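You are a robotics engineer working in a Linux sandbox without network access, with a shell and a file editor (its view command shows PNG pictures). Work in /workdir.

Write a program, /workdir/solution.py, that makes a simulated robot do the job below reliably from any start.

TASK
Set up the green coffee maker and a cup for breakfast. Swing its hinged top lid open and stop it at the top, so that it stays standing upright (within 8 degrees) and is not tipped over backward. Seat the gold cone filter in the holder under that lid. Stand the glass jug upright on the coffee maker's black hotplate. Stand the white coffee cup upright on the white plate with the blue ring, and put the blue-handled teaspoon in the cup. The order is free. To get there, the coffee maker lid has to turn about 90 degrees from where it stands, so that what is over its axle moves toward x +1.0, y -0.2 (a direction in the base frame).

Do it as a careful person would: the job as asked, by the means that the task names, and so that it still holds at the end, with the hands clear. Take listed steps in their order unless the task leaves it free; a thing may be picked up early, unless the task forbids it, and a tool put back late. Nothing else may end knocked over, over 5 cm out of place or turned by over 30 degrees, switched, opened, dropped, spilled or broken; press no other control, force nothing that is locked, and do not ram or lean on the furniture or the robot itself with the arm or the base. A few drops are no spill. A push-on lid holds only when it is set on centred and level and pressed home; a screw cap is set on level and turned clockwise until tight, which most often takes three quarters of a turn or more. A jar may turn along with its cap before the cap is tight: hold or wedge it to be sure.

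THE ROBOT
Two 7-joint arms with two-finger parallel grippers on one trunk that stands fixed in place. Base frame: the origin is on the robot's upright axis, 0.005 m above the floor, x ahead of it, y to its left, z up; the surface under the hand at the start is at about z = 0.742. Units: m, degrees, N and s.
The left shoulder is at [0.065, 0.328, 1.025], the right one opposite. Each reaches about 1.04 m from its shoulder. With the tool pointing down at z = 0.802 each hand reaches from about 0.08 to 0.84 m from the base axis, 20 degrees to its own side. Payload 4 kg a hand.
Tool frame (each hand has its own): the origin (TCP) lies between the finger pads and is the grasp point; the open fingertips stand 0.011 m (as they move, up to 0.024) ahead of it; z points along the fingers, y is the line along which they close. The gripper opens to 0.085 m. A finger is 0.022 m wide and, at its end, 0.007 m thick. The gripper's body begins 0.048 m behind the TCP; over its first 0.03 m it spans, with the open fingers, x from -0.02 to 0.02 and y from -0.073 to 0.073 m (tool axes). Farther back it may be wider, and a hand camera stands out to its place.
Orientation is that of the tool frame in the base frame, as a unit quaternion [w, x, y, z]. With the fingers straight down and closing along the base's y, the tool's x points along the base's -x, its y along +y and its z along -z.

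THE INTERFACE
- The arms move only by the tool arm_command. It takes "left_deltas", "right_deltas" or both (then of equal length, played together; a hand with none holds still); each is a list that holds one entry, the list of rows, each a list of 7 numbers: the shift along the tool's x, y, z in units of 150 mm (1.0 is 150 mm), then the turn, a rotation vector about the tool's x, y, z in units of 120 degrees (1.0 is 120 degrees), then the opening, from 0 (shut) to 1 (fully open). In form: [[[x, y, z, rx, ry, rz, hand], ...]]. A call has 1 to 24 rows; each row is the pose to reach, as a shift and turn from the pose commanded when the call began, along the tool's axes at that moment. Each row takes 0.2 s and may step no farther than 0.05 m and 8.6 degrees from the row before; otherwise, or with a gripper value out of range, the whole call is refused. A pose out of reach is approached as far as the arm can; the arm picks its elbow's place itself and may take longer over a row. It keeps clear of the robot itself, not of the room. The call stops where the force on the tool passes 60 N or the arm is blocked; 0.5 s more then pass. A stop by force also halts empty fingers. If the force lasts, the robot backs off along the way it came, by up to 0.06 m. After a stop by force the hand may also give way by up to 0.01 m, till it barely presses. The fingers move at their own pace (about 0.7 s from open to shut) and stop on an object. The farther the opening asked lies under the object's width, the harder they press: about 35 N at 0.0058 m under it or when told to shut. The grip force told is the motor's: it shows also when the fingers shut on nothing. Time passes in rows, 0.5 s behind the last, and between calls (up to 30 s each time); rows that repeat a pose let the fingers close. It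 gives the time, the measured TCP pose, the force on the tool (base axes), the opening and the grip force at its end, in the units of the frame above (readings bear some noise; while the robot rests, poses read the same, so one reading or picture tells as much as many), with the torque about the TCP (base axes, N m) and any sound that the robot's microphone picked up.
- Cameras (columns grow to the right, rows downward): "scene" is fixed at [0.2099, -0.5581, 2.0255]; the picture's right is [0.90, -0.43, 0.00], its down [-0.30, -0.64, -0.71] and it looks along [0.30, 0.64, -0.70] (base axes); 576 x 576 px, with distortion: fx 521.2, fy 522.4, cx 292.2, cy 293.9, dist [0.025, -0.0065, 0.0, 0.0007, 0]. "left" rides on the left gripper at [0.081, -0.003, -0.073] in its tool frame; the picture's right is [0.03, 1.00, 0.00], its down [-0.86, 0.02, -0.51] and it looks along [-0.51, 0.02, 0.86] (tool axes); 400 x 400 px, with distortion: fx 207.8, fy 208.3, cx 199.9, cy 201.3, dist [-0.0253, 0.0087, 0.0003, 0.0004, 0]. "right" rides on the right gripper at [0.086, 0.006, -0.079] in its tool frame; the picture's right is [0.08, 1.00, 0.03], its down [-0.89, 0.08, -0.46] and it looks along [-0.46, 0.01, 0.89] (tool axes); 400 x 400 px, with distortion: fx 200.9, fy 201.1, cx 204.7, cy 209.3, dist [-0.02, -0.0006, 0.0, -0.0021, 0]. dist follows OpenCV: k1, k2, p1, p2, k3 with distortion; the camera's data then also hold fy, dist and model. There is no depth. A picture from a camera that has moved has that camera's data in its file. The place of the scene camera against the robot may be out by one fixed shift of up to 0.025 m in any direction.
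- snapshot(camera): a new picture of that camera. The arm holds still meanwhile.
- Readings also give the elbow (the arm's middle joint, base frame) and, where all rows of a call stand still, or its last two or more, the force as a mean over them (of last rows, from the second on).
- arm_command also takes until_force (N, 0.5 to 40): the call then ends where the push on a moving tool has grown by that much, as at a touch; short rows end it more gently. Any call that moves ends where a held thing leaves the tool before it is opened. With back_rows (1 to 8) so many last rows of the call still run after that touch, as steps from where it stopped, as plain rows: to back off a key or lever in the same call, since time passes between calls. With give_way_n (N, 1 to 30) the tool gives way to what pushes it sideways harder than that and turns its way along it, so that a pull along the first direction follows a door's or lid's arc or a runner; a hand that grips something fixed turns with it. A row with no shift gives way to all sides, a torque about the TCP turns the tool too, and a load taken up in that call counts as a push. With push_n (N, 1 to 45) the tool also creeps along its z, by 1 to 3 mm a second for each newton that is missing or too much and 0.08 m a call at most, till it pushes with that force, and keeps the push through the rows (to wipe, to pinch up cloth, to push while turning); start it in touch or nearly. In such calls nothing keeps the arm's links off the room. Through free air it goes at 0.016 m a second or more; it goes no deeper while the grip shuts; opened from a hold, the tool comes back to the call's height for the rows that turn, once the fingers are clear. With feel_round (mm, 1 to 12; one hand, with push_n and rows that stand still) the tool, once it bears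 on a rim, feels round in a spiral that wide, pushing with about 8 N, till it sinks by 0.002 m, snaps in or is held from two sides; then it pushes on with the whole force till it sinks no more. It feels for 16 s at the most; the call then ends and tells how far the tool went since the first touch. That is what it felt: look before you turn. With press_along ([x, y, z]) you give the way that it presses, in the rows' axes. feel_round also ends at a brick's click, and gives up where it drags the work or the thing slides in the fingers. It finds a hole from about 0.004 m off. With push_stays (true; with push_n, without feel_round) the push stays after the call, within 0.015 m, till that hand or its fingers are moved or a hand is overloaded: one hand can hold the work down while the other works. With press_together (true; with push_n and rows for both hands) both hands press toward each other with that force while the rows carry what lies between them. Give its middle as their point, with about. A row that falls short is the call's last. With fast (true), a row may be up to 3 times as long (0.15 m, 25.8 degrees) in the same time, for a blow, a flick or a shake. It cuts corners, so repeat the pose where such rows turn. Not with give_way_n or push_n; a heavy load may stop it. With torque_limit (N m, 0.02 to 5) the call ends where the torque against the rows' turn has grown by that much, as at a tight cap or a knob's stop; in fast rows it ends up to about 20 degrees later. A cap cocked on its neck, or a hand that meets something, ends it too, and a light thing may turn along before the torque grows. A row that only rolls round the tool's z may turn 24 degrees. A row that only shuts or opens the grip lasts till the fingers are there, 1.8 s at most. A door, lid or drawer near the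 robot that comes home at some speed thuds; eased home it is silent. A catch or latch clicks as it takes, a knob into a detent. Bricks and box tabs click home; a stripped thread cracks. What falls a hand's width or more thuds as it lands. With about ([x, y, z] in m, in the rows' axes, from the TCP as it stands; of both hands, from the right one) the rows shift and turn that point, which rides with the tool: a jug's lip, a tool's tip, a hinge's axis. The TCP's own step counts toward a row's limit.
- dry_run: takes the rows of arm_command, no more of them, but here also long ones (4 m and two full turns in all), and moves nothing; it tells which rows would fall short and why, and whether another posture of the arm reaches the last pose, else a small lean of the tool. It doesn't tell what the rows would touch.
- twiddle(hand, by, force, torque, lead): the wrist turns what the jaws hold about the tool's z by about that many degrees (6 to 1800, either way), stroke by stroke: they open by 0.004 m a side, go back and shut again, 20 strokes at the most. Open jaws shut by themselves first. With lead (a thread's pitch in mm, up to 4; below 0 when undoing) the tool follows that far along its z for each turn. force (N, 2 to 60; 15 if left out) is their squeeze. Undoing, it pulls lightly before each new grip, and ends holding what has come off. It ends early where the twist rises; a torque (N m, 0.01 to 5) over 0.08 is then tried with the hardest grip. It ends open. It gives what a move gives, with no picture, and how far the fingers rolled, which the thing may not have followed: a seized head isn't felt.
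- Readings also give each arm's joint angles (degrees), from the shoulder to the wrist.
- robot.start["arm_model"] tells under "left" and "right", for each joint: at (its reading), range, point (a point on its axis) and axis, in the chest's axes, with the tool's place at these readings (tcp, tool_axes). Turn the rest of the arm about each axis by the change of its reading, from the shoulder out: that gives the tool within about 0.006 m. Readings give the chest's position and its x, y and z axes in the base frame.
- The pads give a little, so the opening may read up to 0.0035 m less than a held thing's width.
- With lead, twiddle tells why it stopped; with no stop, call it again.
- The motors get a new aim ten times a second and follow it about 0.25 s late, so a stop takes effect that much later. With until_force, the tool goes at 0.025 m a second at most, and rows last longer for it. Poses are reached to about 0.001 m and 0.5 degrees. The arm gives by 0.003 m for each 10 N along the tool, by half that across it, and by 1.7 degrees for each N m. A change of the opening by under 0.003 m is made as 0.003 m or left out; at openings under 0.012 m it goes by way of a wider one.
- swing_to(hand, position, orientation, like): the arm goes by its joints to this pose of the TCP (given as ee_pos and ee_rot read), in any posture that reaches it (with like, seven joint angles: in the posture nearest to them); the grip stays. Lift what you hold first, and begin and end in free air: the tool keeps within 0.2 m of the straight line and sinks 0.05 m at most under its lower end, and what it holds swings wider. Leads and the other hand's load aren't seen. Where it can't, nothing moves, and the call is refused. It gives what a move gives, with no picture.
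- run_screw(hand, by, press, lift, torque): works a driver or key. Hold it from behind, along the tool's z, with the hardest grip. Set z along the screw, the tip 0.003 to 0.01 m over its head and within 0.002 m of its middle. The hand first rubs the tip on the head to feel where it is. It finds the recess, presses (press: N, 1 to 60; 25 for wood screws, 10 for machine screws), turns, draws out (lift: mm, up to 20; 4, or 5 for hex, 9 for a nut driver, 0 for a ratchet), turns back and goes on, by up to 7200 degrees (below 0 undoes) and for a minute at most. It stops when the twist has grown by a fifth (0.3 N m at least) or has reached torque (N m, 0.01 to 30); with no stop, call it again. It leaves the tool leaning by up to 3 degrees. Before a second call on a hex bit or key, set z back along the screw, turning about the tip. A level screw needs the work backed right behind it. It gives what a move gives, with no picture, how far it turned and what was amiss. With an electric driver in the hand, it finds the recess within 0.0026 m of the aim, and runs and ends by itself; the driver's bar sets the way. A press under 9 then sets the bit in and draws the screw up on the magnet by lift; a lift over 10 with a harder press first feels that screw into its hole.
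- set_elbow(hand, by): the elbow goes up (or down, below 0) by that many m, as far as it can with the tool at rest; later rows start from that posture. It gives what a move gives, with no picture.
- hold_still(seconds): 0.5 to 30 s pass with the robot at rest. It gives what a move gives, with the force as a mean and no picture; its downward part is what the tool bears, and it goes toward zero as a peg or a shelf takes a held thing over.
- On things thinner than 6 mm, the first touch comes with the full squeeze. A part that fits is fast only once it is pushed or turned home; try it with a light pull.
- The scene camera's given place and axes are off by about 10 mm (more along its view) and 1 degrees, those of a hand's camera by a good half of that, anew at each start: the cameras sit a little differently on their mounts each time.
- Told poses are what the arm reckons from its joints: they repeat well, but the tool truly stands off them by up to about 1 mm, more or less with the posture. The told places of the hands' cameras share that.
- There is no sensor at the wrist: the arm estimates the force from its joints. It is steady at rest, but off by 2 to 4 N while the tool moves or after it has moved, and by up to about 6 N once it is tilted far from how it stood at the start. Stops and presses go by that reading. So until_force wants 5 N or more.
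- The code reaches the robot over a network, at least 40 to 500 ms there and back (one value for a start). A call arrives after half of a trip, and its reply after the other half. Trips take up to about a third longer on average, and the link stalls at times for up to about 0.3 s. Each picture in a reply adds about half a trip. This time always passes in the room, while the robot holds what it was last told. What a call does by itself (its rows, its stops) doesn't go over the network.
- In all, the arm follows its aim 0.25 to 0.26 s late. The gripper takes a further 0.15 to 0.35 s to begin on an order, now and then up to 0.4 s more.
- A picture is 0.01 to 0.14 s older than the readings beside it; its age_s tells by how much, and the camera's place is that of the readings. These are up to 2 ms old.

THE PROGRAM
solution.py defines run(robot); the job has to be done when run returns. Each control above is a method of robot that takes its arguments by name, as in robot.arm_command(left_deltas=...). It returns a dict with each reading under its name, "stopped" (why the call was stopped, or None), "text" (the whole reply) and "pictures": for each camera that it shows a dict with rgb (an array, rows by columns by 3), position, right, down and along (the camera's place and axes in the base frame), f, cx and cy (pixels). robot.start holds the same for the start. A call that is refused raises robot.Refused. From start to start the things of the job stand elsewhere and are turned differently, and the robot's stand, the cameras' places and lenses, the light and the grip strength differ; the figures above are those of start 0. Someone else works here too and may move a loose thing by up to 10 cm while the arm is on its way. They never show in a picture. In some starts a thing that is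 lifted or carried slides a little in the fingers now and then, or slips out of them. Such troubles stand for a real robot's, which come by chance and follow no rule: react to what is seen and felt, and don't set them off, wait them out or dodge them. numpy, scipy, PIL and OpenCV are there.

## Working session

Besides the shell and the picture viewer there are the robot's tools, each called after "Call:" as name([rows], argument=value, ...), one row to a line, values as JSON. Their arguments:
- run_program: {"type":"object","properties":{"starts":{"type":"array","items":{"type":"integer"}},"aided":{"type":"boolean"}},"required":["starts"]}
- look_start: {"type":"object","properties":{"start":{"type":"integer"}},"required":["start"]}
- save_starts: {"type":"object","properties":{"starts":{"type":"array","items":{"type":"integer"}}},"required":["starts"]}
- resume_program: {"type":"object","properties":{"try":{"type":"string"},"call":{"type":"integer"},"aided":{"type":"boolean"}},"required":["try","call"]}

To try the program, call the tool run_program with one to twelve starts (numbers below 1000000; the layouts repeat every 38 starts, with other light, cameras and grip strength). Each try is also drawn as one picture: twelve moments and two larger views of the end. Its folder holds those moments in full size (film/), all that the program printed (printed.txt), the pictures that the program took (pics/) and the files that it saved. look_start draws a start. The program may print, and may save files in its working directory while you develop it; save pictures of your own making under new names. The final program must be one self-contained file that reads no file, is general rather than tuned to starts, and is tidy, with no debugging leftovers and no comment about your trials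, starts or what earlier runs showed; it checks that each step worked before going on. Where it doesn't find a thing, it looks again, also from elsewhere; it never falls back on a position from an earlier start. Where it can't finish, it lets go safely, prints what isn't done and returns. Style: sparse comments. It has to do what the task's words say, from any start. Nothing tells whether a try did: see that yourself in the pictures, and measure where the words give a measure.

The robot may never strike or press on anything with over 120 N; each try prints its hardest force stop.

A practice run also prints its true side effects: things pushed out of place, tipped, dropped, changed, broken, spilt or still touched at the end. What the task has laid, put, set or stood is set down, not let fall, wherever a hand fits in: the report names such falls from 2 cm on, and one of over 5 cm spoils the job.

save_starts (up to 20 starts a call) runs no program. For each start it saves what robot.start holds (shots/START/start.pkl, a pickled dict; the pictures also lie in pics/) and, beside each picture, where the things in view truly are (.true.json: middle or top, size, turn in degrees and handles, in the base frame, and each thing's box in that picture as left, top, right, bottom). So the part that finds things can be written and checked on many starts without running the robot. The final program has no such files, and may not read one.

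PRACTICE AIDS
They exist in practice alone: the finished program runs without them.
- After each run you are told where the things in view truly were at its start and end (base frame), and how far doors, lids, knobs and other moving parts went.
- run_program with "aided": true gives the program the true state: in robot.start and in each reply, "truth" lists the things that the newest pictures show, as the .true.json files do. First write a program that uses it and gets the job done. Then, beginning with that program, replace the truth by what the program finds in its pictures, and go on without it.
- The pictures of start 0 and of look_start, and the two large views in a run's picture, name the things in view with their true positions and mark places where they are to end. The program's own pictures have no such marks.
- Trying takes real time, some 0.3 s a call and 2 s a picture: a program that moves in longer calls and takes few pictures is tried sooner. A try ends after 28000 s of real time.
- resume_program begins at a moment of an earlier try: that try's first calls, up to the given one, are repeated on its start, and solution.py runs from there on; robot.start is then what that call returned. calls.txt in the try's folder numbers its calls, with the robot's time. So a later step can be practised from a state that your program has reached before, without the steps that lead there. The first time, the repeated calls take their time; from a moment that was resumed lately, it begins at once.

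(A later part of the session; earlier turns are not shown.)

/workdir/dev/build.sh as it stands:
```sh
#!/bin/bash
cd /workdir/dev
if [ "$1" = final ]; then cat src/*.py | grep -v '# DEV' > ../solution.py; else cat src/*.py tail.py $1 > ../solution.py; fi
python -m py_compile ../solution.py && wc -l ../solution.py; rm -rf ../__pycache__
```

```bash
cd /workdir/runs && for r in 018_start79 018_start86 018_start87; do echo == $r; grep -B5 -A4 'slipped' $r/log.txt | grep -v ' see \|plan' | cut -c1-170; done
```

```text
== 018_start79
 111.8  grip l 0 0.022 
 112.6  move l [0.3653, 0.3301, 1.0394] off 0.9 F [1.4, 2.7, -3.6] w 0.022   
 114.4  move l [0.4682, 0.3413, 1.0416] off 1.9 F [1.8, 2.0, -0.1] w 0.0224   
 115.5  move l [0.4691, 0.3426, 1.068] off 1.2 F [2.5, 0.2, -2.0] w 0.0   the held thing left the tool; the comma 
 118.1  grip l 0.05 0.05 
 118.1 !! jug: it has slipped out of the fingers
 119.7  move l [0.4284, 0.3874, 1.0927] off 0.9 F [1.9, -0.2, -1.3] w 0.05   
 122.4    TRUE coffee jug [0.493, 0.307, 0.968] 124.0 0 0.898
--
 269.0  move l [0.6661, -0.099, 0.9431] off 0.6 F [2.4, 1.5, -1.4] w 0.0851 7  
 271.8  grip l 0 0.0689 
 273.6  move l [0.6673, -0.0986, 0.9815] off 0.9 F [0.8, 2.5, -2.3] w 0.0   the held thing left the tool; the comma 
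 275.9  grip l 0.085 0.0847 
 275.9 !! cup: it has slipped out of the fingers
 277.6  move l [0.6429, -0.0846, 1.0397] off 1.2 F [0.6, -0.2, -1.8] w 0.0847   
 284.5    TRUE coffee cup [0.67, -0.111, 0.927] -77.0 0 0.898
--
 379.2  move r [0.6503, -0.0301, 0.9222] off 2.5 F [-1.5, -1.2, 4.3] w 0.0259   
 384.1  grip r 0 0.0115 
 385.1  move r [0.6497, -0.0288, 0.9498] off 3.0 F [-0.3, -0.8, 0.1] w 0.0053   
 386.9  grip r 0.026 0.0259 
 386.9 !! spoon: it has slipped out of the fingers
 388.5  move r [0.6502, -0.0285, 1.015] off 0.6 F [-1.9, -0.6, 1.0] w 0.0259   
 397.0    TRUE teaspoon [0.65, -0.054, 0.902] -78.0 0 0.898
== 018_start86
 266.1  move r [0.392, -0.171, 1.0109] off 0.1 F [1.0, -0.1, -0.3] w 0.04 7  
 269.9  grip r 0 0.0059 
 271.3  move r [0.3922, -0.171, 1.0869] off 54.2 F [1.9, 1.7, -1.4] w 0.0   the held thing left the tool; the comma 
 273.5  grip r 0.04 0.04 
 273.5 !! filter: it has slipped out of the fingers
 275.2  move r [0.3786, -0.2136, 1.1343] off 0.5 F [2.0, 0.4, -0.1] w 0.04   
 277.7    TRUE coffee filter [0.398, -0.15, 0.954] -108.0 0 0.9
--
 289.8  move r [0.3958, -0.1552, 1.0116] off 0.7 F [1.2, -0.5, -0.4] w 0.04 7  
 293.3  grip r 0 0.0059 
 294.7  move r [0.3961, -0.1561, 1.0921] off 49.8 F [1.0, -0.6, -1.9] w 0.0   the held thing left the tool; the comma 
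 296.8  grip r 0.04 0.04 
 296.8 !! filter: it has slipped out of the fingers
 298.4  move r [0.3824, -0.1991, 1.1388] off 0.7 F [2.2, 2.2, -1.5] w 0.04   
 300.3    TRUE coffee filter [0.402, -0.137, 0.954] -108.0 0 0.9
== 018_start87
 125.0  move l [0.3825, 0.2354, 1.042] off 0.9 F [-1.1, 0.3, -3.9] w 0.0221   
 126.4  move l [0.4253, 0.2121, 1.0428] off 0.6 F [-0.5, 0.6, -2.1] w 0.0221   
 127.6  move l [0.4253, 0.2131, 1.0711] off 1.0 F [0.6, 1.0, -1.4] w 0.0221   
 129.1  move l [0.4713, 0.1823, 1.0712] off 0.8 F [0.4, 1.2, -0.7] w 0.0   the held thing left the tool; the comma 
 131.4  grip l 0.05 0.0506 
 131.4 !! jug: it has slipped out of the fingers
 133.2  move l [0.4478, 0.2383, 1.0956] off 0.6 F [0.6, 0.1, 0.1] w 0.0506   
 138.0    TRUE coffee jug [0.465, 0.195, 0.975] 114.0 34 0.863
--
 310.0  move l [0.3909, -0.2012, 1.0113] off 0.7 F [-0.7, 1.0, -0.3] w 0.04 7  
 314.9  grip l 0 0.0061 
 316.4  move l [0.3897, -0.2015, 1.0976] off 44.2 F [0.2, 2.5, -1.2] w 0.0   the held thing left the tool; the comma 
 318.6  grip l 0.04 0.04 
 318.6 !! filter: it has slipped out of the fingers
 320.4  move l [0.3451, -0.208, 1.1445] off 0.6 F [0.4, 0.8, 0.4] w 0.04   
 331.9    TRUE coffee filter [0.417, -0.197, 0.955] 9.0 0 0.901
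--
 413.1  move l [0.5902, -0.215, 0.9441] off 0.5 F [-0.4, 0.8, -0.2] w 0.0851 7  
 418.1  grip l 0 0.0653 
 419.7  move l [0.5898, -0.214, 0.9814] off 0.3 F [0.3, 0.8, 0.5] w 0.0259   the held thing left the tool; the comma 
 422.3  grip l 0.085 0.0851 
 422.3 !! cup: it has slipped out of the fingers
 424.1  move l [0.5724, -0.1924, 1.04] off 0.8 F [-0.7, 1.8, -0.1] w 0.0851   
 431.5    TRUE coffee cup [0.584, -0.22, 0.929] -86.0 0 0.901
```

```bash
cd /workdir/dev && ./build.sh
```

```text
1702 ../solution.py
```

Call:
run_program(starts=[85,88,89,90,91,92,93,94,95,96,97,98], aided=true)

```text
start 85: the program ran to its end; ended at 331 s after 210 calls; force stops 0; side effects: none; picture: runs/019_start85/film.png
truly, at the start (base frame, m): coffee maker lid middle [0.669, 0.104, 1.22], turned to -0.0 degrees (shut 0.0, open 100.0); coffee filter middle [0.434, -0.117, 0.961], turned -102.0 degrees; coffee jug middle [0.427, 0.244, 0.976], turned 14.0 degrees; coffee maker hotplate top [0.62, 0.106, 0.937], turned -93.0 degrees; coffee cup middle [0.678, -0.051, 0.934], turned 102.0 degrees; side plate middle [0.414, 0.063, 0.917], turned -100.0 degrees; teaspoon middle [0.629, -0.18, 0.911], turned -170.0 degrees; coffee cup1 top [0.68, -0.064, 0.911], turned 102.0 degrees; hob plus key middle [0.359, 0.42, 0.879], slid to -0.0 (shut 0.0, open 0.002); hob minus key middle [0.358, 0.47, 0.879], slid to -0.0 (shut 0.0, open 0.002); small front ring key middle [0.356, 0.559, 0.879], slid to -0.0 (shut 0.0, open 0.002); large back ring key middle [0.355, 0.621, 0.879], slid to -0.0 (shut 0.0, open 0.002); coffee maker switch middle [0.537, 0.058, 0.922], turned to -10.0 degrees (shut -10.0, open 10.0); oven temperature dial middle [0.291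, 0.455, 0.775], turned to 0.0 degrees (shut 0.0, open 300.0); coffee maker middle [0.668, 0.104, 1.059], turned -93.0 degrees; small back ring key middle [0.353, 0.683, 0.879], slid to -0.0 (shut 0.0, open 0.002)
truly, at the end (base frame, m): coffee maker lid middle [0.801, 0.098, 1.351], turned to 89.6 degrees (shut 0.0, open 100.0); coffee filter middle [0.619, 0.106, 1.153], turned -105.0 degrees; coffee jug middle [0.602, 0.125, 1.006], turned 133.0 degrees; coffee maker hotplate top [0.62, 0.106, 0.937], turned -93.0 degrees; coffee cup middle [0.418, 0.077, 0.942], turned 72.0 degrees; side plate middle [0.414, 0.063, 0.917], turned -100.0 degrees; teaspoon middle [0.442, 0.073, 0.971], turned -162.0 degrees; coffee cup1 top [0.414, 0.064, 0.919], turned 72.0 degrees; hob plus key middle [0.359, 0.42, 0.879], slid to -0.0 (shut 0.0, open 0.002); hob minus key middle [0.358, 0.47, 0.879], slid to -0.0 (shut 0.0, open 0.002)
truly, parts that move: coffee maker lid turns from 0 (shut) to 100 (open) degrees: -0 at the start, -0 to 89.6 on the way, 89.6 at the end; hob plus key slides from 0 (shut) to 2 (open) mm: -0 at the start, -0 to -0 on the way, -0 at the end; hob minus key slides from 0 (shut) to 2 (open) mm: -0 at the start, -0 to -0 on the way, -0 at the end; small front ring key slides from 0 (shut) to 2 (open) mm: -0 at the start, -0 to -0 on the way, -0 at the end; large back ring key slides from 0 (shut) to 2 (open) mm: -0 at the start, -0 to -0 on the way, -0 at the end; coffee maker switch turns from -10 (shut) to 10 (open) degrees: -10 at the start, -10 to -10 on the way, -10 at the end; oven temperature dial turns from 0 (shut) to 300 (open) degrees: 0 at the start, 0 to 0 on the way, 0 at the end; small back ring key slides from 0 (shut) to 2 (open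) mm: -0 at the start, -0 to -0 on the way, -0 at the end
178 ROWS right False [ 20.  32. -48.  63. -57. -49.  86.] [-19.  35. -79.  95. -36. -46.  68.]
330 All done.

start 88: the program ran to its end; ended at 315 s after 187 calls; force stops 0; side effects: none; picture: runs/019_start88/film.png
truly, at the start (base frame, m): coffee maker lid middle [0.659, 0.107, 1.219], turned to -0.0 degrees (shut 0.0, open 100.0); coffee filter middle [0.481, -0.122, 0.959], turned -76.0 degrees; coffee jug middle [0.357, 0.276, 0.975], turned 103.0 degrees; coffee maker hotplate top [0.61, 0.111, 0.935], turned -95.0 degrees; coffee cup middle [0.621, -0.051, 0.932], turned -85.0 degrees; side plate middle [0.4, 0.055, 0.916], turned -94.0 degrees; teaspoon middle [0.613, -0.172, 0.909], turned -14.0 degrees; coffee cup1 top [0.62, -0.038, 0.909], turned -85.0 degrees; hob plus key middle [0.362, 0.435, 0.878], slid to -0.0 (shut 0.0, open 0.002); hob minus key middle [0.363, 0.485, 0.878], slid to -0.0 (shut 0.0, open 0.002); small front ring key middle [0.364, 0.574, 0.878], slid to -0.0 (shut 0.0, open 0.002); coffee maker switch middle [0.526, 0.066, 0.921], turned to -10.0 degrees (shut -10.0, open 10.0); oven temperature dial middle [0.295, 0.472, 0.774], turned to 0.0 degrees (shut 0.0, open 300.0); large back ring key middle [0.365, 0.636, 0.878], slid to -0.0 (shut 0.0, open 0.002); tap spout middle [0.719, -0.499, 0.998], turned to 0.0 degrees (shut -20.0, open 75.0); coffee maker middle [0.658, 0.107, 1.058], turned -95.0 degrees
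truly, at the end (base frame, m): coffee maker lid middle [0.79, 0.096, 1.349], turned to 89.6 degrees (shut 0.0, open 100.0); coffee filter middle [0.608, 0.112, 1.151], turned -45.0 degrees; coffee jug middle [0.597, 0.132, 1.005], turned 115.0 degrees; coffee maker hotplate top [0.61, 0.111, 0.935], turned -95.0 degrees; coffee cup middle [0.402, 0.041, 0.94], turned -87.0 degrees; side plate middle [0.4, 0.055, 0.916], turned -94.0 degrees; teaspoon middle [0.377, 0.068, 0.968], turned -32.0 degrees; coffee cup1 top [0.401, 0.054, 0.917], turned -87.0 degrees; hob plus key middle [0.362, 0.435, 0.878], slid to -0.0 (shut 0.0, open 0.002); hob minus key middle [0.363, 0.485, 0.878], slid to -0.0 (shut 0.0, open 0.002); small front ring key middle [0.364, 0.574, 0.878], slid to -0.0 (shut 0.0, open 0.002)
truly, parts that move: coffee maker lid turns from 0 (shut) to 100 (open) degrees: -0 at the start, -0 to 89.6 on the way, 89.6 at the end; hob plus key slides from 0 (shut) to 2 (open) mm: -0 at the start, -0 to -0 on the way, -0 at the end; hob minus key slides from 0 (shut) to 2 (open) mm: -0 at the start, -0 to -0 on the way, -0 at the end; small front ring key slides from 0 (shut) to 2 (open) mm: -0 at the start, -0 to -0 on the way, -0 at the end; coffee maker switch turns from -10 (shut) to 10 (open) degrees: -10 at the start, -10 to -10 on the way, -10 at the end; oven temperature dial turns from 0 (shut) to 300 (open) degrees: 0 at the start, 0 to 0 on the way, 0 at the end; large back ring key slides from 0 (shut) to 2 (open) mm: -0 at the start, -0 to -0 on the way, -0 at the end; tap spout turns from -20 (shut) to 75 (open) degrees: 0 at the start, 0 to 0 on the way, 0 at the end
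139 ROWS right False [ 22.  32. -49.  64. -56. -54.  87.] [-20.  31. -80.  96. -36. -50.  64.]
163 filter: the filter has been moved
314 All done.

start 89: the program ran to its end; ended at 340 s after 205 calls; force stops 0; side effects: none; picture: runs/019_start89/film.png
truly, at the start (base frame, m): coffee maker lid middle [0.662, 0.059, 1.218], turned to -0.0 degrees (shut 0.0, open 100.0); coffee filter middle [0.393, -0.144, 0.958], turned -98.0 degrees; coffee jug middle [0.443, 0.199, 0.974], turned -7.0 degrees; coffee maker hotplate top [0.613, 0.067, 0.934], turned -100.0 degrees; coffee cup middle [0.581, -0.118, 0.934], turned -15.0 degrees; side plate middle [0.395, 0.031, 0.916], turned -83.0 degrees; teaspoon middle [0.556, -0.201, 0.909], turned 7.0 degrees; coffee cup1 top [0.567, -0.114, 0.909], turned -15.0 degrees; hob plus key middle [0.393, 0.41, 0.876], slid to -0.0 (shut 0.0, open 0.002); hob minus key middle [0.398, 0.459, 0.876], slid to -0.0 (shut 0.0, open 0.002); small front ring key middle [0.406, 0.548, 0.876], slid to -0.0 (shut 0.0, open 0.002); large back ring key middle [0.412, 0.61, 0.876], slid to -0.0 (shut 0.0, open 0.002); oven temperature dial middle [0.329, 0.452, 0.772], turned to 0.0 degrees (shut 0.0, open 300.0); tap spout middle [0.672, -0.55, 0.997], turned to 0.0 degrees (shut -20.0, open 75.0); coffee maker switch middle [0.526, 0.028, 0.92], turned to -10.0 degrees (shut -10.0, open 10.0); coffee maker middle [0.662, 0.058, 1.057], turned -100.0 degrees
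truly, at the end (base frame, m): coffee maker lid middle [0.793, 0.037, 1.348], turned to 89.8 degrees (shut 0.0, open 100.0); coffee filter middle [0.613, 0.067, 1.15], turned -135.0 degrees; coffee jug middle [0.599, 0.086, 1.004], turned 126.0 degrees; coffee maker hotplate top [0.613, 0.067, 0.934], turned -100.0 degrees; coffee cup middle [0.411, 0.027, 0.943], turned -15.0 degrees; side plate middle [0.395, 0.031, 0.916], turned -83.0 degrees; teaspoon middle [0.369, 0.047, 0.975], turned -34.0 degrees; coffee cup1 top [0.396, 0.031, 0.918], turned -15.0 degrees; hob plus key middle [0.393, 0.41, 0.876], slid to -0.0 (shut 0.0, open 0.002); hob minus key middle [0.398, 0.459, 0.876], slid to -0.0 (shut 0.0, open 0.002); small front ring key middle [0.406, 0.548, 0.876], slid to -0.0 (shut 0.0, open 0.002)
truly, parts that move: coffee maker lid turns from 0 (shut) to 100 (open) degrees: -0 at the start, -0 to 89.8 on the way, 89.8 at the end; hob plus key slides from 0 (shut) to 2 (open) mm: -0 at the start, -0 to -0 on the way, -0 at the end; hob minus key slides from 0 (shut) to 2 (open) mm: -0 at the start, -0 to -0 on the way, -0 at the end; small front ring key slides from 0 (shut) to 2 (open) mm: -0 at the start, -0 to -0 on the way, -0 at the end; large back ring key slides from 0 (shut) to 2 (open) mm: -0 at the start, -0 to -0 on the way, -0 at the end; oven temperature dial turns from 0 (shut) to 300 (open) degrees: 0 at the start, 0 to 0 on the way, 0 at the end; tap spout turns from -20 (shut) to 75 (open) degrees: 0 at the start, 0 to 0 on the way, 0 at the end; coffee maker switch turns from -10 (shut) to 10 (open) degrees: -10 at the start, -10 to -10 on the way, -10 at the end
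182 ROWS right False [ 34.  23. -18.  69. -68. -46.  79.] [ 44.   5.   4. 101. -32. -44.  41.]
339 All done.

start 90: the program ran to its end; ended at 328 s after 203 calls; force stops 0; side effects: none; picture: runs/019_start90/film.png
truly, at the start (base frame, m): coffee maker lid middle [0.71, 0.093, 1.21], turned to -0.0 degrees (shut 0.0, open 100.0); coffee filter middle [0.514, -0.152, 0.951], turned -90.0 degrees; coffee jug middle [0.481, 0.211, 0.967], turned 10.0 degrees; coffee maker hotplate top [0.66, 0.095, 0.927], turned -92.0 degrees; coffee cup middle [0.744, -0.062, 0.926], turned -47.0 degrees; side plate middle [0.457, 0.032, 0.908], turned -81.0 degrees; teaspoon middle [0.684, -0.155, 0.901], turned 9.0 degrees; hob plus key middle [0.399, 0.408, 0.869], slid to -0.0 (shut 0.0, open 0.002); hob minus key middle [0.397, 0.458, 0.869], slid to -0.0 (shut 0.0, open 0.002); small front ring key middle [0.395, 0.547, 0.869], slid to -0.0 (shut 0.0, open 0.002); large back ring key middle [0.393, 0.609, 0.869], slid to -0.0 (shut 0.0, open 0.002); oven temperature dial middle [0.33, 0.442, 0.765], turned to 0.0 degrees (shut 0.0, open 300.0); coffee maker switch middle [0.578, 0.046, 0.913], turned to -10.0 degrees (shut -10.0, open 10.0); small back ring key middle [0.391, 0.671, 0.869], slid to -0.0 (shut 0.0, open 0.002)
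truly, at the end (base frame, m): coffee maker lid middle [0.841, 0.088, 1.341], turned to 89.5 degrees (shut 0.0, open 100.0); coffee filter middle [0.657, 0.093, 1.143], turned -120.0 degrees; coffee jug middle [0.644, 0.114, 0.997], turned 133.0 degrees; coffee maker hotplate top [0.66, 0.095, 0.927], turned -92.0 degrees; coffee cup middle [0.467, 0.021, 0.935], turned -48.0 degrees; side plate middle [0.457, 0.032, 0.908], turned -81.0 degrees; teaspoon middle [0.433, 0.054, 0.967], turned -37.0 degrees; coffee cup1 top [0.457, 0.032, 0.91], turned -48.0 degrees; hob plus key middle [0.399, 0.408, 0.869], slid to -0.0 (shut 0.0, open 0.002)
truly, parts that move: coffee maker lid turns from 0 (shut) to 100 (open) degrees: -0 at the start, -0 to 89.5 on the way, 89.5 at the end; hob plus key slides from 0 (shut) to 2 (open) mm: -0 at the start, -0 to -0 on the way, -0 at the end; hob minus key slides from 0 (shut) to 2 (open) mm: -0 at the start, -0 to -0 on the way, -0 at the end; small front ring key slides from 0 (shut) to 2 (open) mm: -0 at the start, -0 to -0 on the way, -0 at the end; large back ring key slides from 0 (shut) to 2 (open) mm: -0 at the start, -0 to -0 on the way, -0 at the end; oven temperature dial turns from 0 (shut) to 300 (open) degrees: 0 at the start, 0 to 0 on the way, 0 at the end; coffee maker switch turns from -10 (shut) to 10 (open) degrees: -10 at the start, -10 to -10 on the way, -10 at the end; small back ring key slides from 0 (shut) to 2 (open) mm: -0 at the start, -0 to -0 on the way, -0 at the end
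175 ROWS right False [ 15.  38. -57.  60. -51. -47.  89.] [-22.  34. -76.  91. -21. -42.  56.]
328 All done.

start 91: the program ran to its end; ended at 401 s after 212 calls; force stops 0; side effects: none; picture: runs/019_start91/film.png
truly, at the start (base frame, m): coffee maker lid middle [0.675, 0.019, 1.213], turned to -0.0 degrees (shut 0.0, open 100.0); coffee filter middle [0.429, -0.193, 0.954], turned 71.0 degrees; coffee jug middle [0.448, 0.17, 0.969], turned -2.0 degrees; coffee maker hotplate top [0.626, 0.027, 0.93], turned -99.0 degrees; coffee cup middle [0.612, -0.132, 0.926], turned -85.0 degrees; side plate middle [0.398, -0.012, 0.91], turned 178.0 degrees; teaspoon middle [0.653, -0.222, 0.903], turned 12.0 degrees; coffee cup1 top [0.611, -0.119, 0.903], turned -85.0 degrees; hob plus key middle [0.406, 0.37, 0.872], slid to -0.0 (shut 0.0, open 0.002); hob minus key middle [0.41, 0.42, 0.872], slid to -0.0 (shut 0.0, open 0.002); small front ring key middle [0.419, 0.508, 0.872], slid to -0.0 (shut 0.0, open 0.002); large back ring key middle [0.425, 0.57, 0.872], slid to -0.0 (shut 0.0, open 0.002); oven temperature dial middle [0.342, 0.412, 0.768], turned to 0.0 degrees (shut 0.0, open 300.0); small back ring key middle [0.431, 0.632, 0.872], slid to -0.0 (shut 0.0, open 0.002); coffee maker switch middle [0.539, -0.011, 0.915], turned to -10.0 degrees (shut -10.0, open 10.0); tap spout middle [0.686, -0.589, 0.992], turned to 0.0 degrees (shut -20.0, open 75.0)
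truly, at the end (base frame, m): coffee maker lid middle [0.806, -0.003, 1.343], turned to 90.1 degrees (shut 0.0, open 100.0); coffee filter middle [0.627, 0.028, 1.146], turned 45.0 degrees; coffee jug middle [0.611, 0.05, 0.999], turned 126.0 degrees; coffee maker hotplate top [0.626, 0.027, 0.93], turned -99.0 degrees; coffee cup middle [0.399, -0.026, 0.934], turned -86.0 degrees; side plate middle [0.398, -0.012, 0.91], turned 178.0 degrees; teaspoon middle [0.375, -0.001, 0.962], turned -30.0 degrees; coffee cup1 top [0.398, -0.013, 0.911], turned -86.0 degrees; hob plus key middle [0.406, 0.37, 0.872], slid to -0.0 (shut 0.0, open 0.002)
truly, parts that move: coffee maker lid turns from 0 (shut) to 100 (open) degrees: -0 at the start, -0 to 90.1 on the way, 90.1 at the end; hob plus key slides from 0 (shut) to 2 (open) mm: -0 at the start, -0 to -0 on the way, -0 at the end; hob minus key slides from 0 (shut) to 2 (open) mm: -0 at the start, -0 to -0 on the way, -0 at the end; small front ring key slides from 0 (shut) to 2 (open) mm: -0 at the start, -0 to -0 on the way, -0 at the end; large back ring key slides from 0 (shut) to 2 (open) mm: -0 at the start, -0 to -0 on the way, -0 at the end; oven temperature dial turns from 0 (shut) to 300 (open) degrees: 0 at the start, 0 to 0 on the way, 0 at the end; small back ring key slides from 0 (shut) to 2 (open) mm: -0 at the start, -0 to -0 on the way, -0 at the end; coffee maker switch turns from -10 (shut) to 10 (open) degrees: -10 at the start, -10 to -10 on the way, -10 at the end
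202 ROWS right False [ 34.  20. -10.  73. -67. -40.  73.] [ 62.  -4.  22. 104. -38. -40.  52.]
232 filter: the filter has been moved
399 All done.

start 92: the program ran to its end; ended at 389 s after 203 calls; force stops 0; side effects: none; picture: runs/019_start92/film.png
truly, at the start (base frame, m): coffee maker lid middle [0.673, 0.03, 1.215], turned to -0.0 degrees (shut 0.0, open 100.0); coffee filter middle [0.393, -0.217, 0.956], turned -86.0 degrees; coffee jug middle [0.423, 0.152, 0.972], turned 9.0 degrees; coffee maker hotplate top [0.624, 0.032, 0.932], turned -92.0 degrees; coffee cup middle [0.694, -0.167, 0.928], turned 54.0 degrees; side plate middle [0.418, -0.025, 0.912], turned -78.0 degrees; teaspoon middle [0.572, -0.258, 0.906], turned 172.0 degrees; coffee cup1 top [0.686, -0.178, 0.906], turned 54.0 degrees; hob plus key middle [0.362, 0.344, 0.874], slid to -0.0 (shut 0.0, open 0.002); hob minus key middle [0.36, 0.393, 0.874], slid to -0.0 (shut 0.0, open 0.002); small front ring key middle [0.357, 0.482, 0.874], slid to -0.0 (shut 0.0, open 0.002); large back ring key middle [0.355, 0.544, 0.874], slid to -0.0 (shut 0.0, open 0.002); oven temperature dial middle [0.293, 0.377, 0.77], turned to 0.0 degrees (shut 0.0, open 300.0); small back ring key middle [0.353, 0.606, 0.874], slid to -0.0 (shut 0.0, open 0.002); coffee maker switch middle [0.542, -0.017, 0.918], turned to -10.0 degrees (shut -10.0, open 10.0); washing-up liquid cap middle [0.785, -0.231, 1.084], turned -118.0 degrees
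truly, at the end (base frame, m): coffee maker lid middle [0.806, 0.025, 1.346], turned to 89.8 degrees (shut 0.0, open 100.0); coffee filter middle [0.624, 0.033, 1.148], turned -44.0 degrees; coffee jug middle [0.618, 0.056, 1.002], turned 103.0 degrees; coffee maker hotplate top [0.624, 0.032, 0.932], turned -92.0 degrees; coffee cup middle [0.425, -0.015, 0.936], turned 53.0 degrees; side plate middle [0.418, -0.025, 0.912], turned -78.0 degrees; teaspoon middle [0.442, -0.032, 0.963], turned 167.0 degrees; coffee cup1 top [0.417, -0.025, 0.914], turned 53.0 degrees; hob plus key middle [0.362, 0.344, 0.874], slid to -0.0 (shut 0.0, open 0.002); hob minus key middle [0.36, 0.393, 0.874], slid to -0.0 (shut 0.0, open 0.002); small front ring key middle [0.357, 0.482, 0.874], slid to -0.0 (shut 0.0, open 0.002); large back ring key middle [0.355, 0.544, 0.874], slid to -0.0 (shut 0.0, open 0.002)
truly, parts that move: coffee maker lid turns from 0 (shut) to 100 (open) degrees: -0 at the start, -0 to 89.8 on the way, 89.8 at the end; hob plus key slides from 0 (shut) to 2 (open) mm: -0 at the start, -0 to -0 on the way, -0 at the end; hob minus key slides from 0 (shut) to 2 (open) mm: -0 at the start, -0 to -0 on the way, -0 at the end; small front ring key slides from 0 (shut) to 2 (open) mm: -0 at the start, -0 to -0 on the way, -0 at the end; large back ring key slides from 0 (shut) to 2 (open) mm: -0 at the start, -0 to -0 on the way, -0 at the end; oven temperature dial turns from 0 (shut) to 300 (open) degrees: 0 at the start, 0 to 0 on the way, 0 at the end; small back ring key slides from 0 (shut) to 2 (open) mm: -0 at the start, -0 to -0 on the way, -0 at the end; coffee maker switch turns from -10 (shut) to 10 (open) degrees: -10 at the start, -10 to -10 on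 the way, -10 at the end
205 ROWS right False [ 39.  18.   2.  75. -62. -27.  62.] [ 68. -10.  34. 102. -26. -29.  44.]
387 All done.

start 93: the program ran to its end; ended at 347 s after 207 calls; force stops 0; side effects: none; picture: runs/019_start93/film.png
truly, at the start (base frame, m): coffee maker lid middle [0.689, 0.093, 1.211], turned to -0.0 degrees (shut 0.0, open 100.0); coffee filter middle [0.436, -0.149, 0.952], turned -4.0 degrees; coffee jug middle [0.45, 0.211, 0.967], turned 3.0 degrees; coffee maker hotplate top [0.64, 0.095, 0.928], turned -94.0 degrees; coffee cup middle [0.684, -0.086, 0.927], turned -104.0 degrees; side plate middle [0.451, 0.036, 0.909], turned -99.0 degrees; teaspoon middle [0.611, -0.124, 0.902], turned -64.0 degrees; coffee cup1 top [0.687, -0.072, 0.902], turned -104.0 degrees; hob plus key middle [0.385, 0.414, 0.87], slid to -0.0 (shut 0.0, open 0.002); hob minus key middle [0.384, 0.464, 0.87], slid to -0.0 (shut 0.0, open 0.002); small front ring key middle [0.384, 0.553, 0.87], slid to -0.0 (shut 0.0, open 0.002); large back ring key middle [0.383, 0.615, 0.87], slid to -0.0 (shut 0.0, open 0.002); oven temperature dial middle [0.317, 0.449, 0.766], turned to 0.0 degrees (shut 0.0, open 300.0); coffee maker switch middle [0.557, 0.048, 0.913], turned to -10.0 degrees (shut -10.0, open 10.0); small back ring key middle [0.383, 0.677, 0.87], slid to -0.0 (shut 0.0, open 0.002); coffee maker middle [0.689, 0.092, 1.05], turned -94.0 degrees
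truly, at the end (base frame, m): coffee maker lid middle [0.821, 0.084, 1.342], turned to 89.8 degrees (shut 0.0, open 100.0); coffee filter middle [0.638, 0.095, 1.144], turned -1.0 degrees; coffee jug middle [0.623, 0.114, 0.998], turned 131.0 degrees; coffee maker hotplate top [0.64, 0.095, 0.928], turned -94.0 degrees; coffee cup middle [0.449, 0.023, 0.936], turned -104.0 degrees; side plate middle [0.451, 0.036, 0.909], turned -99.0 degrees; teaspoon middle [0.437, 0.064, 0.967], turned -55.0 degrees; hob plus key middle [0.385, 0.414, 0.87], slid to -0.0 (shut 0.0, open 0.002); hob minus key middle [0.384, 0.464, 0.87], slid to -0.0 (shut 0.0, open 0.002); small front ring key middle [0.384, 0.553, 0.87], slid to -0.0 (shut 0.0, open 0.002)
truly, parts that move: coffee maker lid turns from 0 (shut) to 100 (open) degrees: -0 at the start, -0 to 89.8 on the way, 89.8 at the end; hob plus key slides from 0 (shut) to 2 (open) mm: -0 at the start, -0 to -0 on the way, -0 at the end; hob minus key slides from 0 (shut) to 2 (open) mm: -0 at the start, -0 to -0 on the way, -0 at the end; small front ring key slides from 0 (shut) to 2 (open) mm: -0 at the start, -0 to -0 on the way, -0 at the end; large back ring key slides from 0 (shut) to 2 (open) mm: -0 at the start, -0 to -0 on the way, -0 at the end; oven temperature dial turns from 0 (shut) to 300 (open) degrees: 0 at the start, 0 to 0 on the way, 0 at the end; coffee maker switch turns from -10 (shut) to 10 (open) degrees: -10 at the start, -10 to -10 on the way, -10 at the end; small back ring key slides from 0 (shut) to 2 (open) mm: -0 at the start, -0 to -0 on the way, -0 at the end
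346 All done.

start 94: the program ran to its end; ended at 314 s after 211 calls; force stops 0; side effects: none; picture: runs/019_start94/film.png
truly, at the start (base frame, m): coffee maker lid middle [0.639, 0.175, 1.208], turned to -0.0 degrees (shut 0.0, open 100.0); coffee filter middle [0.46, -0.087, 0.948], turned -58.0 degrees; coffee jug middle [0.4, 0.278, 0.964], turned -15.0 degrees; coffee cup middle [0.727, 0.023, 0.923], turned -90.0 degrees; side plate middle [0.393, 0.108, 0.905], turned -96.0 degrees; teaspoon middle [0.663, -0.1, 0.9], turned 34.0 degrees; coffee cup1 top [0.727, 0.038, 0.898], turned -90.0 degrees; hob plus key middle [0.312, 0.473, 0.866], slid to -0.0 (shut 0.0, open 0.002); hob minus key middle [0.308, 0.523, 0.866], slid to -0.0 (shut 0.0, open 0.002); coffee maker switch middle [0.511, 0.122, 0.91], turned to -10.0 degrees (shut -10.0, open 10.0); coffee maker middle [0.639, 0.175, 1.047], turned -89.0 degrees; small front ring key middle [0.301, 0.612, 0.866], slid to -0.0 (shut 0.0, open 0.002); tap spout middle [0.758, -0.422, 0.987], turned to 0.0 degrees (shut -20.0, open 75.0); oven temperature dial middle [0.242, 0.503, 0.762], turned to 0.0 degrees (shut 0.0, open 300.0); large back ring key middle [0.296, 0.673, 0.866], slid to -0.0 (shut 0.0, open 0.002); utensil drawer middle [0.515, 0.114, 0.767], slid to 0.0 (shut 0.0, open 0.384)
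truly, at the end (base frame, m): coffee maker lid middle [0.771, 0.177, 1.338], turned to 89.4 degrees (shut 0.0, open 100.0); coffee filter middle [0.588, 0.175, 1.14], turned -30.0 degrees; coffee jug middle [0.57, 0.195, 0.994], turned 136.0 degrees; coffee maker hotplate top [0.59, 0.175, 0.924], turned -89.0 degrees; coffee cup middle [0.393, 0.095, 0.932], turned -93.0 degrees; side plate middle [0.393, 0.108, 0.905], turned -96.0 degrees; teaspoon middle [0.366, 0.124, 0.963], turned -36.0 degrees; coffee cup1 top [0.393, 0.109, 0.907], turned -93.0 degrees; hob plus key middle [0.312, 0.473, 0.866], slid to -0.0 (shut 0.0, open 0.002); hob minus key middle [0.308, 0.523, 0.866], slid to -0.0 (shut 0.0, open 0.002)
truly, parts that move: coffee maker lid turns from 0 (shut) to 100 (open) degrees: -0 at the start, -0 to 89.4 on the way, 89.4 at the end; hob plus key slides from 0 (shut) to 2 (open) mm: -0 at the start, -0 to -0 on the way, -0 at the end; hob minus key slides from 0 (shut) to 2 (open) mm: -0 at the start, -0 to -0 on the way, -0 at the end; coffee maker switch turns from -10 (shut) to 10 (open) degrees: -10 at the start, -10 to -10 on the way, -10 at the end; small front ring key slides from 0 (shut) to 2 (open) mm: -0 at the start, -0 to -0 on the way, -0 at the end; tap spout turns from -20 (shut) to 75 (open) degrees: 0 at the start, 0 to 0 on the way, 0 at the end; oven temperature dial turns from 0 (shut) to 300 (open) degrees: 0 at the start, 0 to 0 on the way, 0 at the end; large back ring key slides from 0 (shut) to 2 (open) mm: -0 at the start, -0 to -0 on the way, -0 at the end
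138 ROWS right True [ 44. -27.  17. 108. -14.  20.  40.] [ 42.  -6.  -4. 111. -31. -25.  48.]
168 ROWS right False [ 28.  37. -50.  60. -53. -53.  88.] [ -9.  34. -76.  93. -34. -51.  66.]
314 All done.

start 95: the program ran to its end; ended at 360 s after 227 calls; force stops 0; side effects: none; picture: runs/019_start95/film.png
truly, at the start (base frame, m): coffee maker lid middle [0.674, 0.011, 1.204], turned to -0.0 degrees (shut 0.0, open 100.0); coffee filter middle [0.458, -0.217, 0.945], turned -116.0 degrees; coffee jug middle [0.448, 0.154, 0.961], turned -13.0 degrees; coffee maker hotplate top [0.625, 0.018, 0.921], turned -99.0 degrees; coffee cup middle [0.683, -0.173, 0.917], turned 31.0 degrees; side plate middle [0.398, -0.038, 0.901], turned -83.0 degrees; teaspoon middle [0.601, -0.261, 0.895], turned 8.0 degrees; coffee cup1 top [0.671, -0.18, 0.895], turned 31.0 degrees; hob plus key middle [0.399, 0.357, 0.863], slid to -0.0 (shut 0.0, open 0.002); hob minus key middle [0.403, 0.407, 0.863], slid to -0.0 (shut 0.0, open 0.002); small front ring key middle [0.41, 0.496, 0.863], slid to -0.0 (shut 0.0, open 0.002); large back ring key middle [0.415, 0.558, 0.863], slid to -0.0 (shut 0.0, open 0.002); oven temperature dial middle [0.334, 0.398, 0.759], turned to 0.0 degrees (shut 0.0, open 300.0); small back ring key middle [0.419, 0.619, 0.863], slid to -0.0 (shut 0.0, open 0.002); washing-up liquid cap middle [0.772, -0.273, 1.073], turned -47.0 degrees; coffee maker switch middle [0.538, -0.022, 0.907], turned to -10.0 degrees (shut -10.0, open 10.0)
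truly, at the end (base frame, m): coffee maker lid middle [0.806, -0.009, 1.335], turned to 90.1 degrees (shut 0.0, open 100.0); coffee filter middle [0.626, 0.017, 1.137], turned -120.0 degrees; coffee jug middle [0.61, 0.037, 0.991], turned 128.0 degrees; coffee maker hotplate top [0.625, 0.018, 0.921], turned -99.0 degrees; coffee cup middle [0.41, -0.032, 0.925], turned 30.0 degrees; side plate middle [0.398, -0.038, 0.901], turned -83.0 degrees; teaspoon middle [0.374, -0.025, 0.953], turned -29.0 degrees; coffee cup1 top [0.398, -0.039, 0.903], turned 30.0 degrees; hob plus key middle [0.399, 0.357, 0.863], slid to -0.0 (shut 0.0, open 0.002); hob minus key middle [0.403, 0.407, 0.863], slid to -0.0 (shut 0.0, open 0.002); small front ring key middle [0.41, 0.496, 0.863], slid to -0.0 (shut 0.0, open 0.002); large back ring key middle [0.415, 0.558, 0.863], slid to -0.0 (shut 0.0, open 0.002)
truly, parts that move: coffee maker lid turns from 0 (shut) to 100 (open) degrees: -0 at the start, -0 to 90.1 on the way, 90.1 at the end; hob plus key slides from 0 (shut) to 2 (open) mm: -0 at the start, -0 to -0 on the way, -0 at the end; hob minus key slides from 0 (shut) to 2 (open) mm: -0 at the start, -0 to -0 on the way, -0 at the end; small front ring key slides from 0 (shut) to 2 (open) mm: -0 at the start, -0 to -0 on the way, -0 at the end; large back ring key slides from 0 (shut) to 2 (open) mm: -0 at the start, -0 to -0 on the way, -0 at the end; oven temperature dial turns from 0 (shut) to 300 (open) degrees: 0 at the start, 0 to 0 on the way, 0 at the end; small back ring key slides from 0 (shut) to 2 (open) mm: -0 at the start, -0 to -0 on the way, -0 at the end; coffee maker switch turns from -10 (shut) to 10 (open) degrees: -10 at the start, -10 to -10 on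 the way, -10 at the end
67 jug: the jug has been moved
206 ROWS right False [ 37.  18.  -3.  77. -64. -36.  66.] [ 62.  -5.  28. 106. -30. -38.  44.]
359 All done.

start 96: the program ran to its end; ended at 476 s after 275 calls; force stops 0; side effects: none; picture: runs/019_start96/film.png
truly, at the start (base frame, m): coffee maker lid middle [0.673, 0.197, 1.21], turned to -0.0 degrees (shut 0.0, open 100.0); coffee filter middle [0.463, -0.075, 0.951], turned 20.0 degrees; coffee jug middle [0.405, 0.347, 0.967], turned 21.0 degrees; coffee maker hotplate top [0.624, 0.195, 0.927], turned -88.0 degrees; coffee cup middle [0.641, 0.024, 0.925], turned 29.0 degrees; side plate middle [0.405, 0.088, 0.908], turned 175.0 degrees; teaspoon middle [0.688, -0.064, 0.901], turned -13.0 degrees; coffee cup1 top [0.629, 0.017, 0.901], turned 29.0 degrees; hob plus key middle [0.34, 0.487, 0.869], slid to -0.0 (shut 0.0, open 0.002); hob minus key middle [0.334, 0.537, 0.869], slid to -0.0 (shut 0.0, open 0.002); coffee maker switch middle [0.546, 0.14, 0.913], turned to -10.0 degrees (shut -10.0, open 10.0); coffee maker middle [0.673, 0.196, 1.05], turned -88.0 degrees; small front ring key middle [0.325, 0.625, 0.869], slid to -0.0 (shut 0.0, open 0.002); oven temperature dial middle [0.269, 0.516, 0.765], turned to 0.0 degrees (shut 0.0, open 300.0); utensil drawer middle [0.55, 0.132, 0.77], slid to 0.0 (shut 0.0, open 0.384)
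truly, at the end (base frame, m): coffee maker lid middle [0.805, 0.201, 1.341], turned to 89.6 degrees (shut 0.0, open 100.0); coffee filter middle [0.627, 0.198, 1.143], turned 15.0 degrees; coffee jug middle [0.61, 0.217, 0.997], turned 122.0 degrees; coffee maker hotplate top [0.624, 0.195, 0.927], turned -88.0 degrees; coffee cup middle [0.417, 0.094, 0.933], turned 30.0 degrees; side plate middle [0.405, 0.088, 0.908], turned 175.0 degrees; teaspoon middle [0.38, 0.103, 0.963], turned -24.0 degrees; coffee cup1 top [0.405, 0.087, 0.91], turned 30.0 degrees; hob plus key middle [0.34, 0.487, 0.869], slid to -0.0 (shut 0.0, open 0.002); hob minus key middle [0.334, 0.537, 0.869], slid to -0.0 (shut 0.0, open 0.002)
truly, parts that move: coffee maker lid turns from 0 (shut) to 100 (open) degrees: -0 at the start, -0 to 89.6 on the way, 89.6 at the end; hob plus key slides from 0 (shut) to 2 (open) mm: -0 at the start, -0 to -0 on the way, -0 at the end; hob minus key slides from 0 (shut) to 2 (open) mm: -0 at the start, -0 to -0 on the way, -0 at the end; coffee maker switch turns from -10 (shut) to 10 (open) degrees: -10 at the start, -10 to -10 on the way, -10 at the end; small front ring key slides from 0 (shut) to 2 (open) mm: -0 at the start, -0 to -0 on the way, -0 at the end; oven temperature dial turns from 0 (shut) to 300 (open) degrees: 0 at the start, 0 to 0 on the way, 0 at the end; utensil drawer slides from 0 (shut) to 384 (open) mm: 0 at the start, 0 to 0 on the way, 0 at the end; large back ring key slides from 0 (shut) to 2 (open) mm: -0 at the start, -0 to -0 on the way, -0 at the end
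69 jug: the jug has been moved
152 jug: it has slipped out of the fingers
213 ROWS right True [ 44. -22.  10. 107.  -6.  15.  35.] [ 38.   7. -17. 108. -18. -36.  40.]
247 ROWS right False [ 20.  38. -52.  57. -52. -35.  87.] [ -9.  37. -74.  88. -32. -40.  67.]
293 filter: it has slipped out of the fingers
474 All done.

start 97: the program ran to its end; ended at 351 s after 183 calls; force stops 0; side effects: none; picture: runs/019_start97/film.png
truly, at the start (base frame, m): coffee maker lid middle [0.707, 0.056, 1.204], turned to -0.0 degrees (shut 0.0, open 100.0); coffee filter middle [0.459, -0.156, 0.945], turned 175.0 degrees; coffee jug middle [0.44, 0.225, 0.961], turned -85.0 degrees; coffee maker hotplate top [0.659, 0.064, 0.921], turned -101.0 degrees; coffee cup middle [0.735, -0.115, 0.919], turned -48.0 degrees; side plate middle [0.466, 0.024, 0.902], turned -104.0 degrees; teaspoon middle [0.577, -0.158, 0.895], turned -81.0 degrees; coffee cup1 top [0.726, -0.104, 0.895], turned -48.0 degrees; hob plus key middle [0.444, 0.411, 0.863], slid to -0.0 (shut 0.0, open 0.002); hob minus key middle [0.45, 0.461, 0.863], slid to -0.0 (shut 0.0, open 0.002); small front ring key middle [0.46, 0.549, 0.863], slid to -0.0 (shut 0.0, open 0.002); oven temperature dial middle [0.382, 0.455, 0.759], turned to 0.0 degrees (shut 0.0, open 300.0); large back ring key middle [0.467, 0.611, 0.863], slid to -0.0 (shut 0.0, open 0.002); tap spout middle [0.707, -0.553, 0.984], turned to 0.0 degrees (shut -20.0, open 75.0); coffee maker switch middle [0.571, 0.028, 0.907], turned to -10.0 degrees (shut -10.0, open 10.0); washing-up liquid cap middle [0.796, -0.218, 1.073], turned -126.0 degrees
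truly, at the end (base frame, m): coffee maker lid middle [0.837, 0.031, 1.335], turned to 89.7 degrees (shut 0.0, open 100.0); coffee filter middle [0.656, 0.067, 1.137], turned -180.0 degrees; coffee jug middle [0.633, 0.064, 0.991], turned -176.0 degrees; coffee maker hotplate top [0.659, 0.064, 0.921], turned -101.0 degrees; coffee cup middle [0.477, 0.014, 0.928], turned -48.0 degrees; side plate middle [0.466, 0.024, 0.902], turned -104.0 degrees; teaspoon middle [0.461, 0.054, 0.958], turned -66.0 degrees; coffee cup1 top [0.467, 0.025, 0.904], turned -48.0 degrees; hob plus key middle [0.444, 0.411, 0.863], slid to -0.0 (shut 0.0, open 0.002); hob minus key middle [0.45, 0.461, 0.863], slid to -0.0 (shut 0.0, open 0.002)
truly, parts that move: coffee maker lid turns from 0 (shut) to 100 (open) degrees: -0 at the start, -0 to 89.7 on the way, 89.7 at the end; hob plus key slides from 0 (shut) to 2 (open) mm: -0 at the start, -0 to -0 on the way, -0 at the end; hob minus key slides from 0 (shut) to 2 (open) mm: -0 at the start, -0 to -0 on the way, -0 at the end; small front ring key slides from 0 (shut) to 2 (open) mm: -0 at the start, -0 to -0 on the way, -0 at the end; oven temperature dial turns from 0 (shut) to 300 (open) degrees: 0 at the start, 0 to 0 on the way, 0 at the end; large back ring key slides from 0 (shut) to 2 (open) mm: -0 at the start, -0 to -0 on the way, -0 at the end; tap spout turns from -20 (shut) to 75 (open) degrees: 0 at the start, 0 to 0 on the way, 0 at the end; coffee maker switch turns from -10 (shut) to 10 (open) degrees: -10 at the start, -10 to -10 on the way, -10 at the end
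230 ROWS left False [   4.   24.  -58.   68. -123.  -74.  121.] [  8.   2. -27.  81. -89. -26. 100.]
233 ROWS left False [-10.   4. -47.  81. -87. -28. 100.] [ 12. -19.   5.  95. -55.  23.  78.]
350 All done.

start 98: the program ran to its end; ended at 301 s after 207 calls; force stops 0; side effects: none; picture: runs/019_start98/film.png
truly, at the start (base frame, m): coffee maker lid middle [0.639, 0.142, 1.22], turned to -0.0 degrees (shut 0.0, open 100.0); coffee filter middle [0.438, -0.101, 0.961], turned 76.0 degrees; coffee jug middle [0.346, 0.277, 0.976], turned 36.0 degrees; coffee maker hotplate top [0.589, 0.141, 0.937], turned -89.0 degrees; coffee cup middle [0.621, -0.031, 0.933], turned -91.0 degrees; side plate middle [0.399, 0.077, 0.917], turned -74.0 degrees; teaspoon middle [0.625, -0.142, 0.911], turned 10.0 degrees; coffee cup1 top [0.621, -0.018, 0.911], turned -91.0 degrees; hob plus key middle [0.309, 0.437, 0.879], slid to -0.0 (shut 0.0, open 0.002); hob minus key middle [0.305, 0.487, 0.879], slid to -0.0 (shut 0.0, open 0.002); coffee maker switch middle [0.511, 0.087, 0.922], turned to -10.0 degrees (shut -10.0, open 10.0); small front ring key middle [0.296, 0.575, 0.879], slid to -0.0 (shut 0.0, open 0.002); coffee maker middle [0.638, 0.142, 1.059], turned -89.0 degrees; oven temperature dial middle [0.239, 0.467, 0.775], turned to 0.0 degrees (shut 0.0, open 300.0); tap spout middle [0.762, -0.454, 0.999], turned to 0.0 degrees (shut -20.0, open 75.0)
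truly, at the end (base frame, m): coffee maker lid middle [0.771, 0.145, 1.351], turned to 89.7 degrees (shut 0.0, open 100.0); coffee filter middle [0.588, 0.141, 1.153], turned 75.0 degrees; coffee jug middle [0.576, 0.162, 1.007], turned 122.0 degrees; coffee maker hotplate top [0.589, 0.141, 0.937], turned -89.0 degrees; coffee cup middle [0.4, 0.064, 0.94], turned -91.0 degrees; side plate middle [0.399, 0.077, 0.917], turned -74.0 degrees; teaspoon middle [0.376, 0.09, 0.968], turned -35.0 degrees; coffee cup1 top [0.4, 0.076, 0.918], turned -91.0 degrees; hob plus key middle [0.309, 0.437, 0.879], slid to -0.0 (shut 0.0, open 0.002); hob minus key middle [0.305, 0.487, 0.879], slid to -0.0 (shut 0.0, open 0.002); small front ring key middle [0.296, 0.575, 0.879], slid to -0.0 (shut 0.0, open 0.002)
truly, parts that move: coffee maker lid turns from 0 (shut) to 100 (open) degrees: -0 at the start, -0 to 89.7 on the way, 89.7 at the end; hob plus key slides from 0 (shut) to 2 (open) mm: -0 at the start, -0 to -0 on the way, -0 at the end; hob minus key slides from 0 (shut) to 2 (open) mm: -0 at the start, -0 to -0 on the way, -0 at the end; coffee maker switch turns from -10 (shut) to 10 (open) degrees: -10 at the start, -10 to -10 on the way, -10 at the end; small front ring key slides from 0 (shut) to 2 (open) mm: -0 at the start, -0 to -0 on the way, -0 at the end; oven temperature dial turns from 0 (shut) to 300 (open) degrees: 0 at the start, 0 to 0 on the way, 0 at the end; tap spout turns from -20 (shut) to 75 (open) degrees: 0 at the start, 0 to 0 on the way, 0 at the end; large back ring key slides from 0 (shut) to 2 (open) mm: -0 at the start, -0 to -0 on the way, -0 at the end
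161 ROWS right False [ 20.  35. -58.  64. -53. -52.  89.] [-18.  37. -84.  95. -34. -47.  70.]
301 All done.
```

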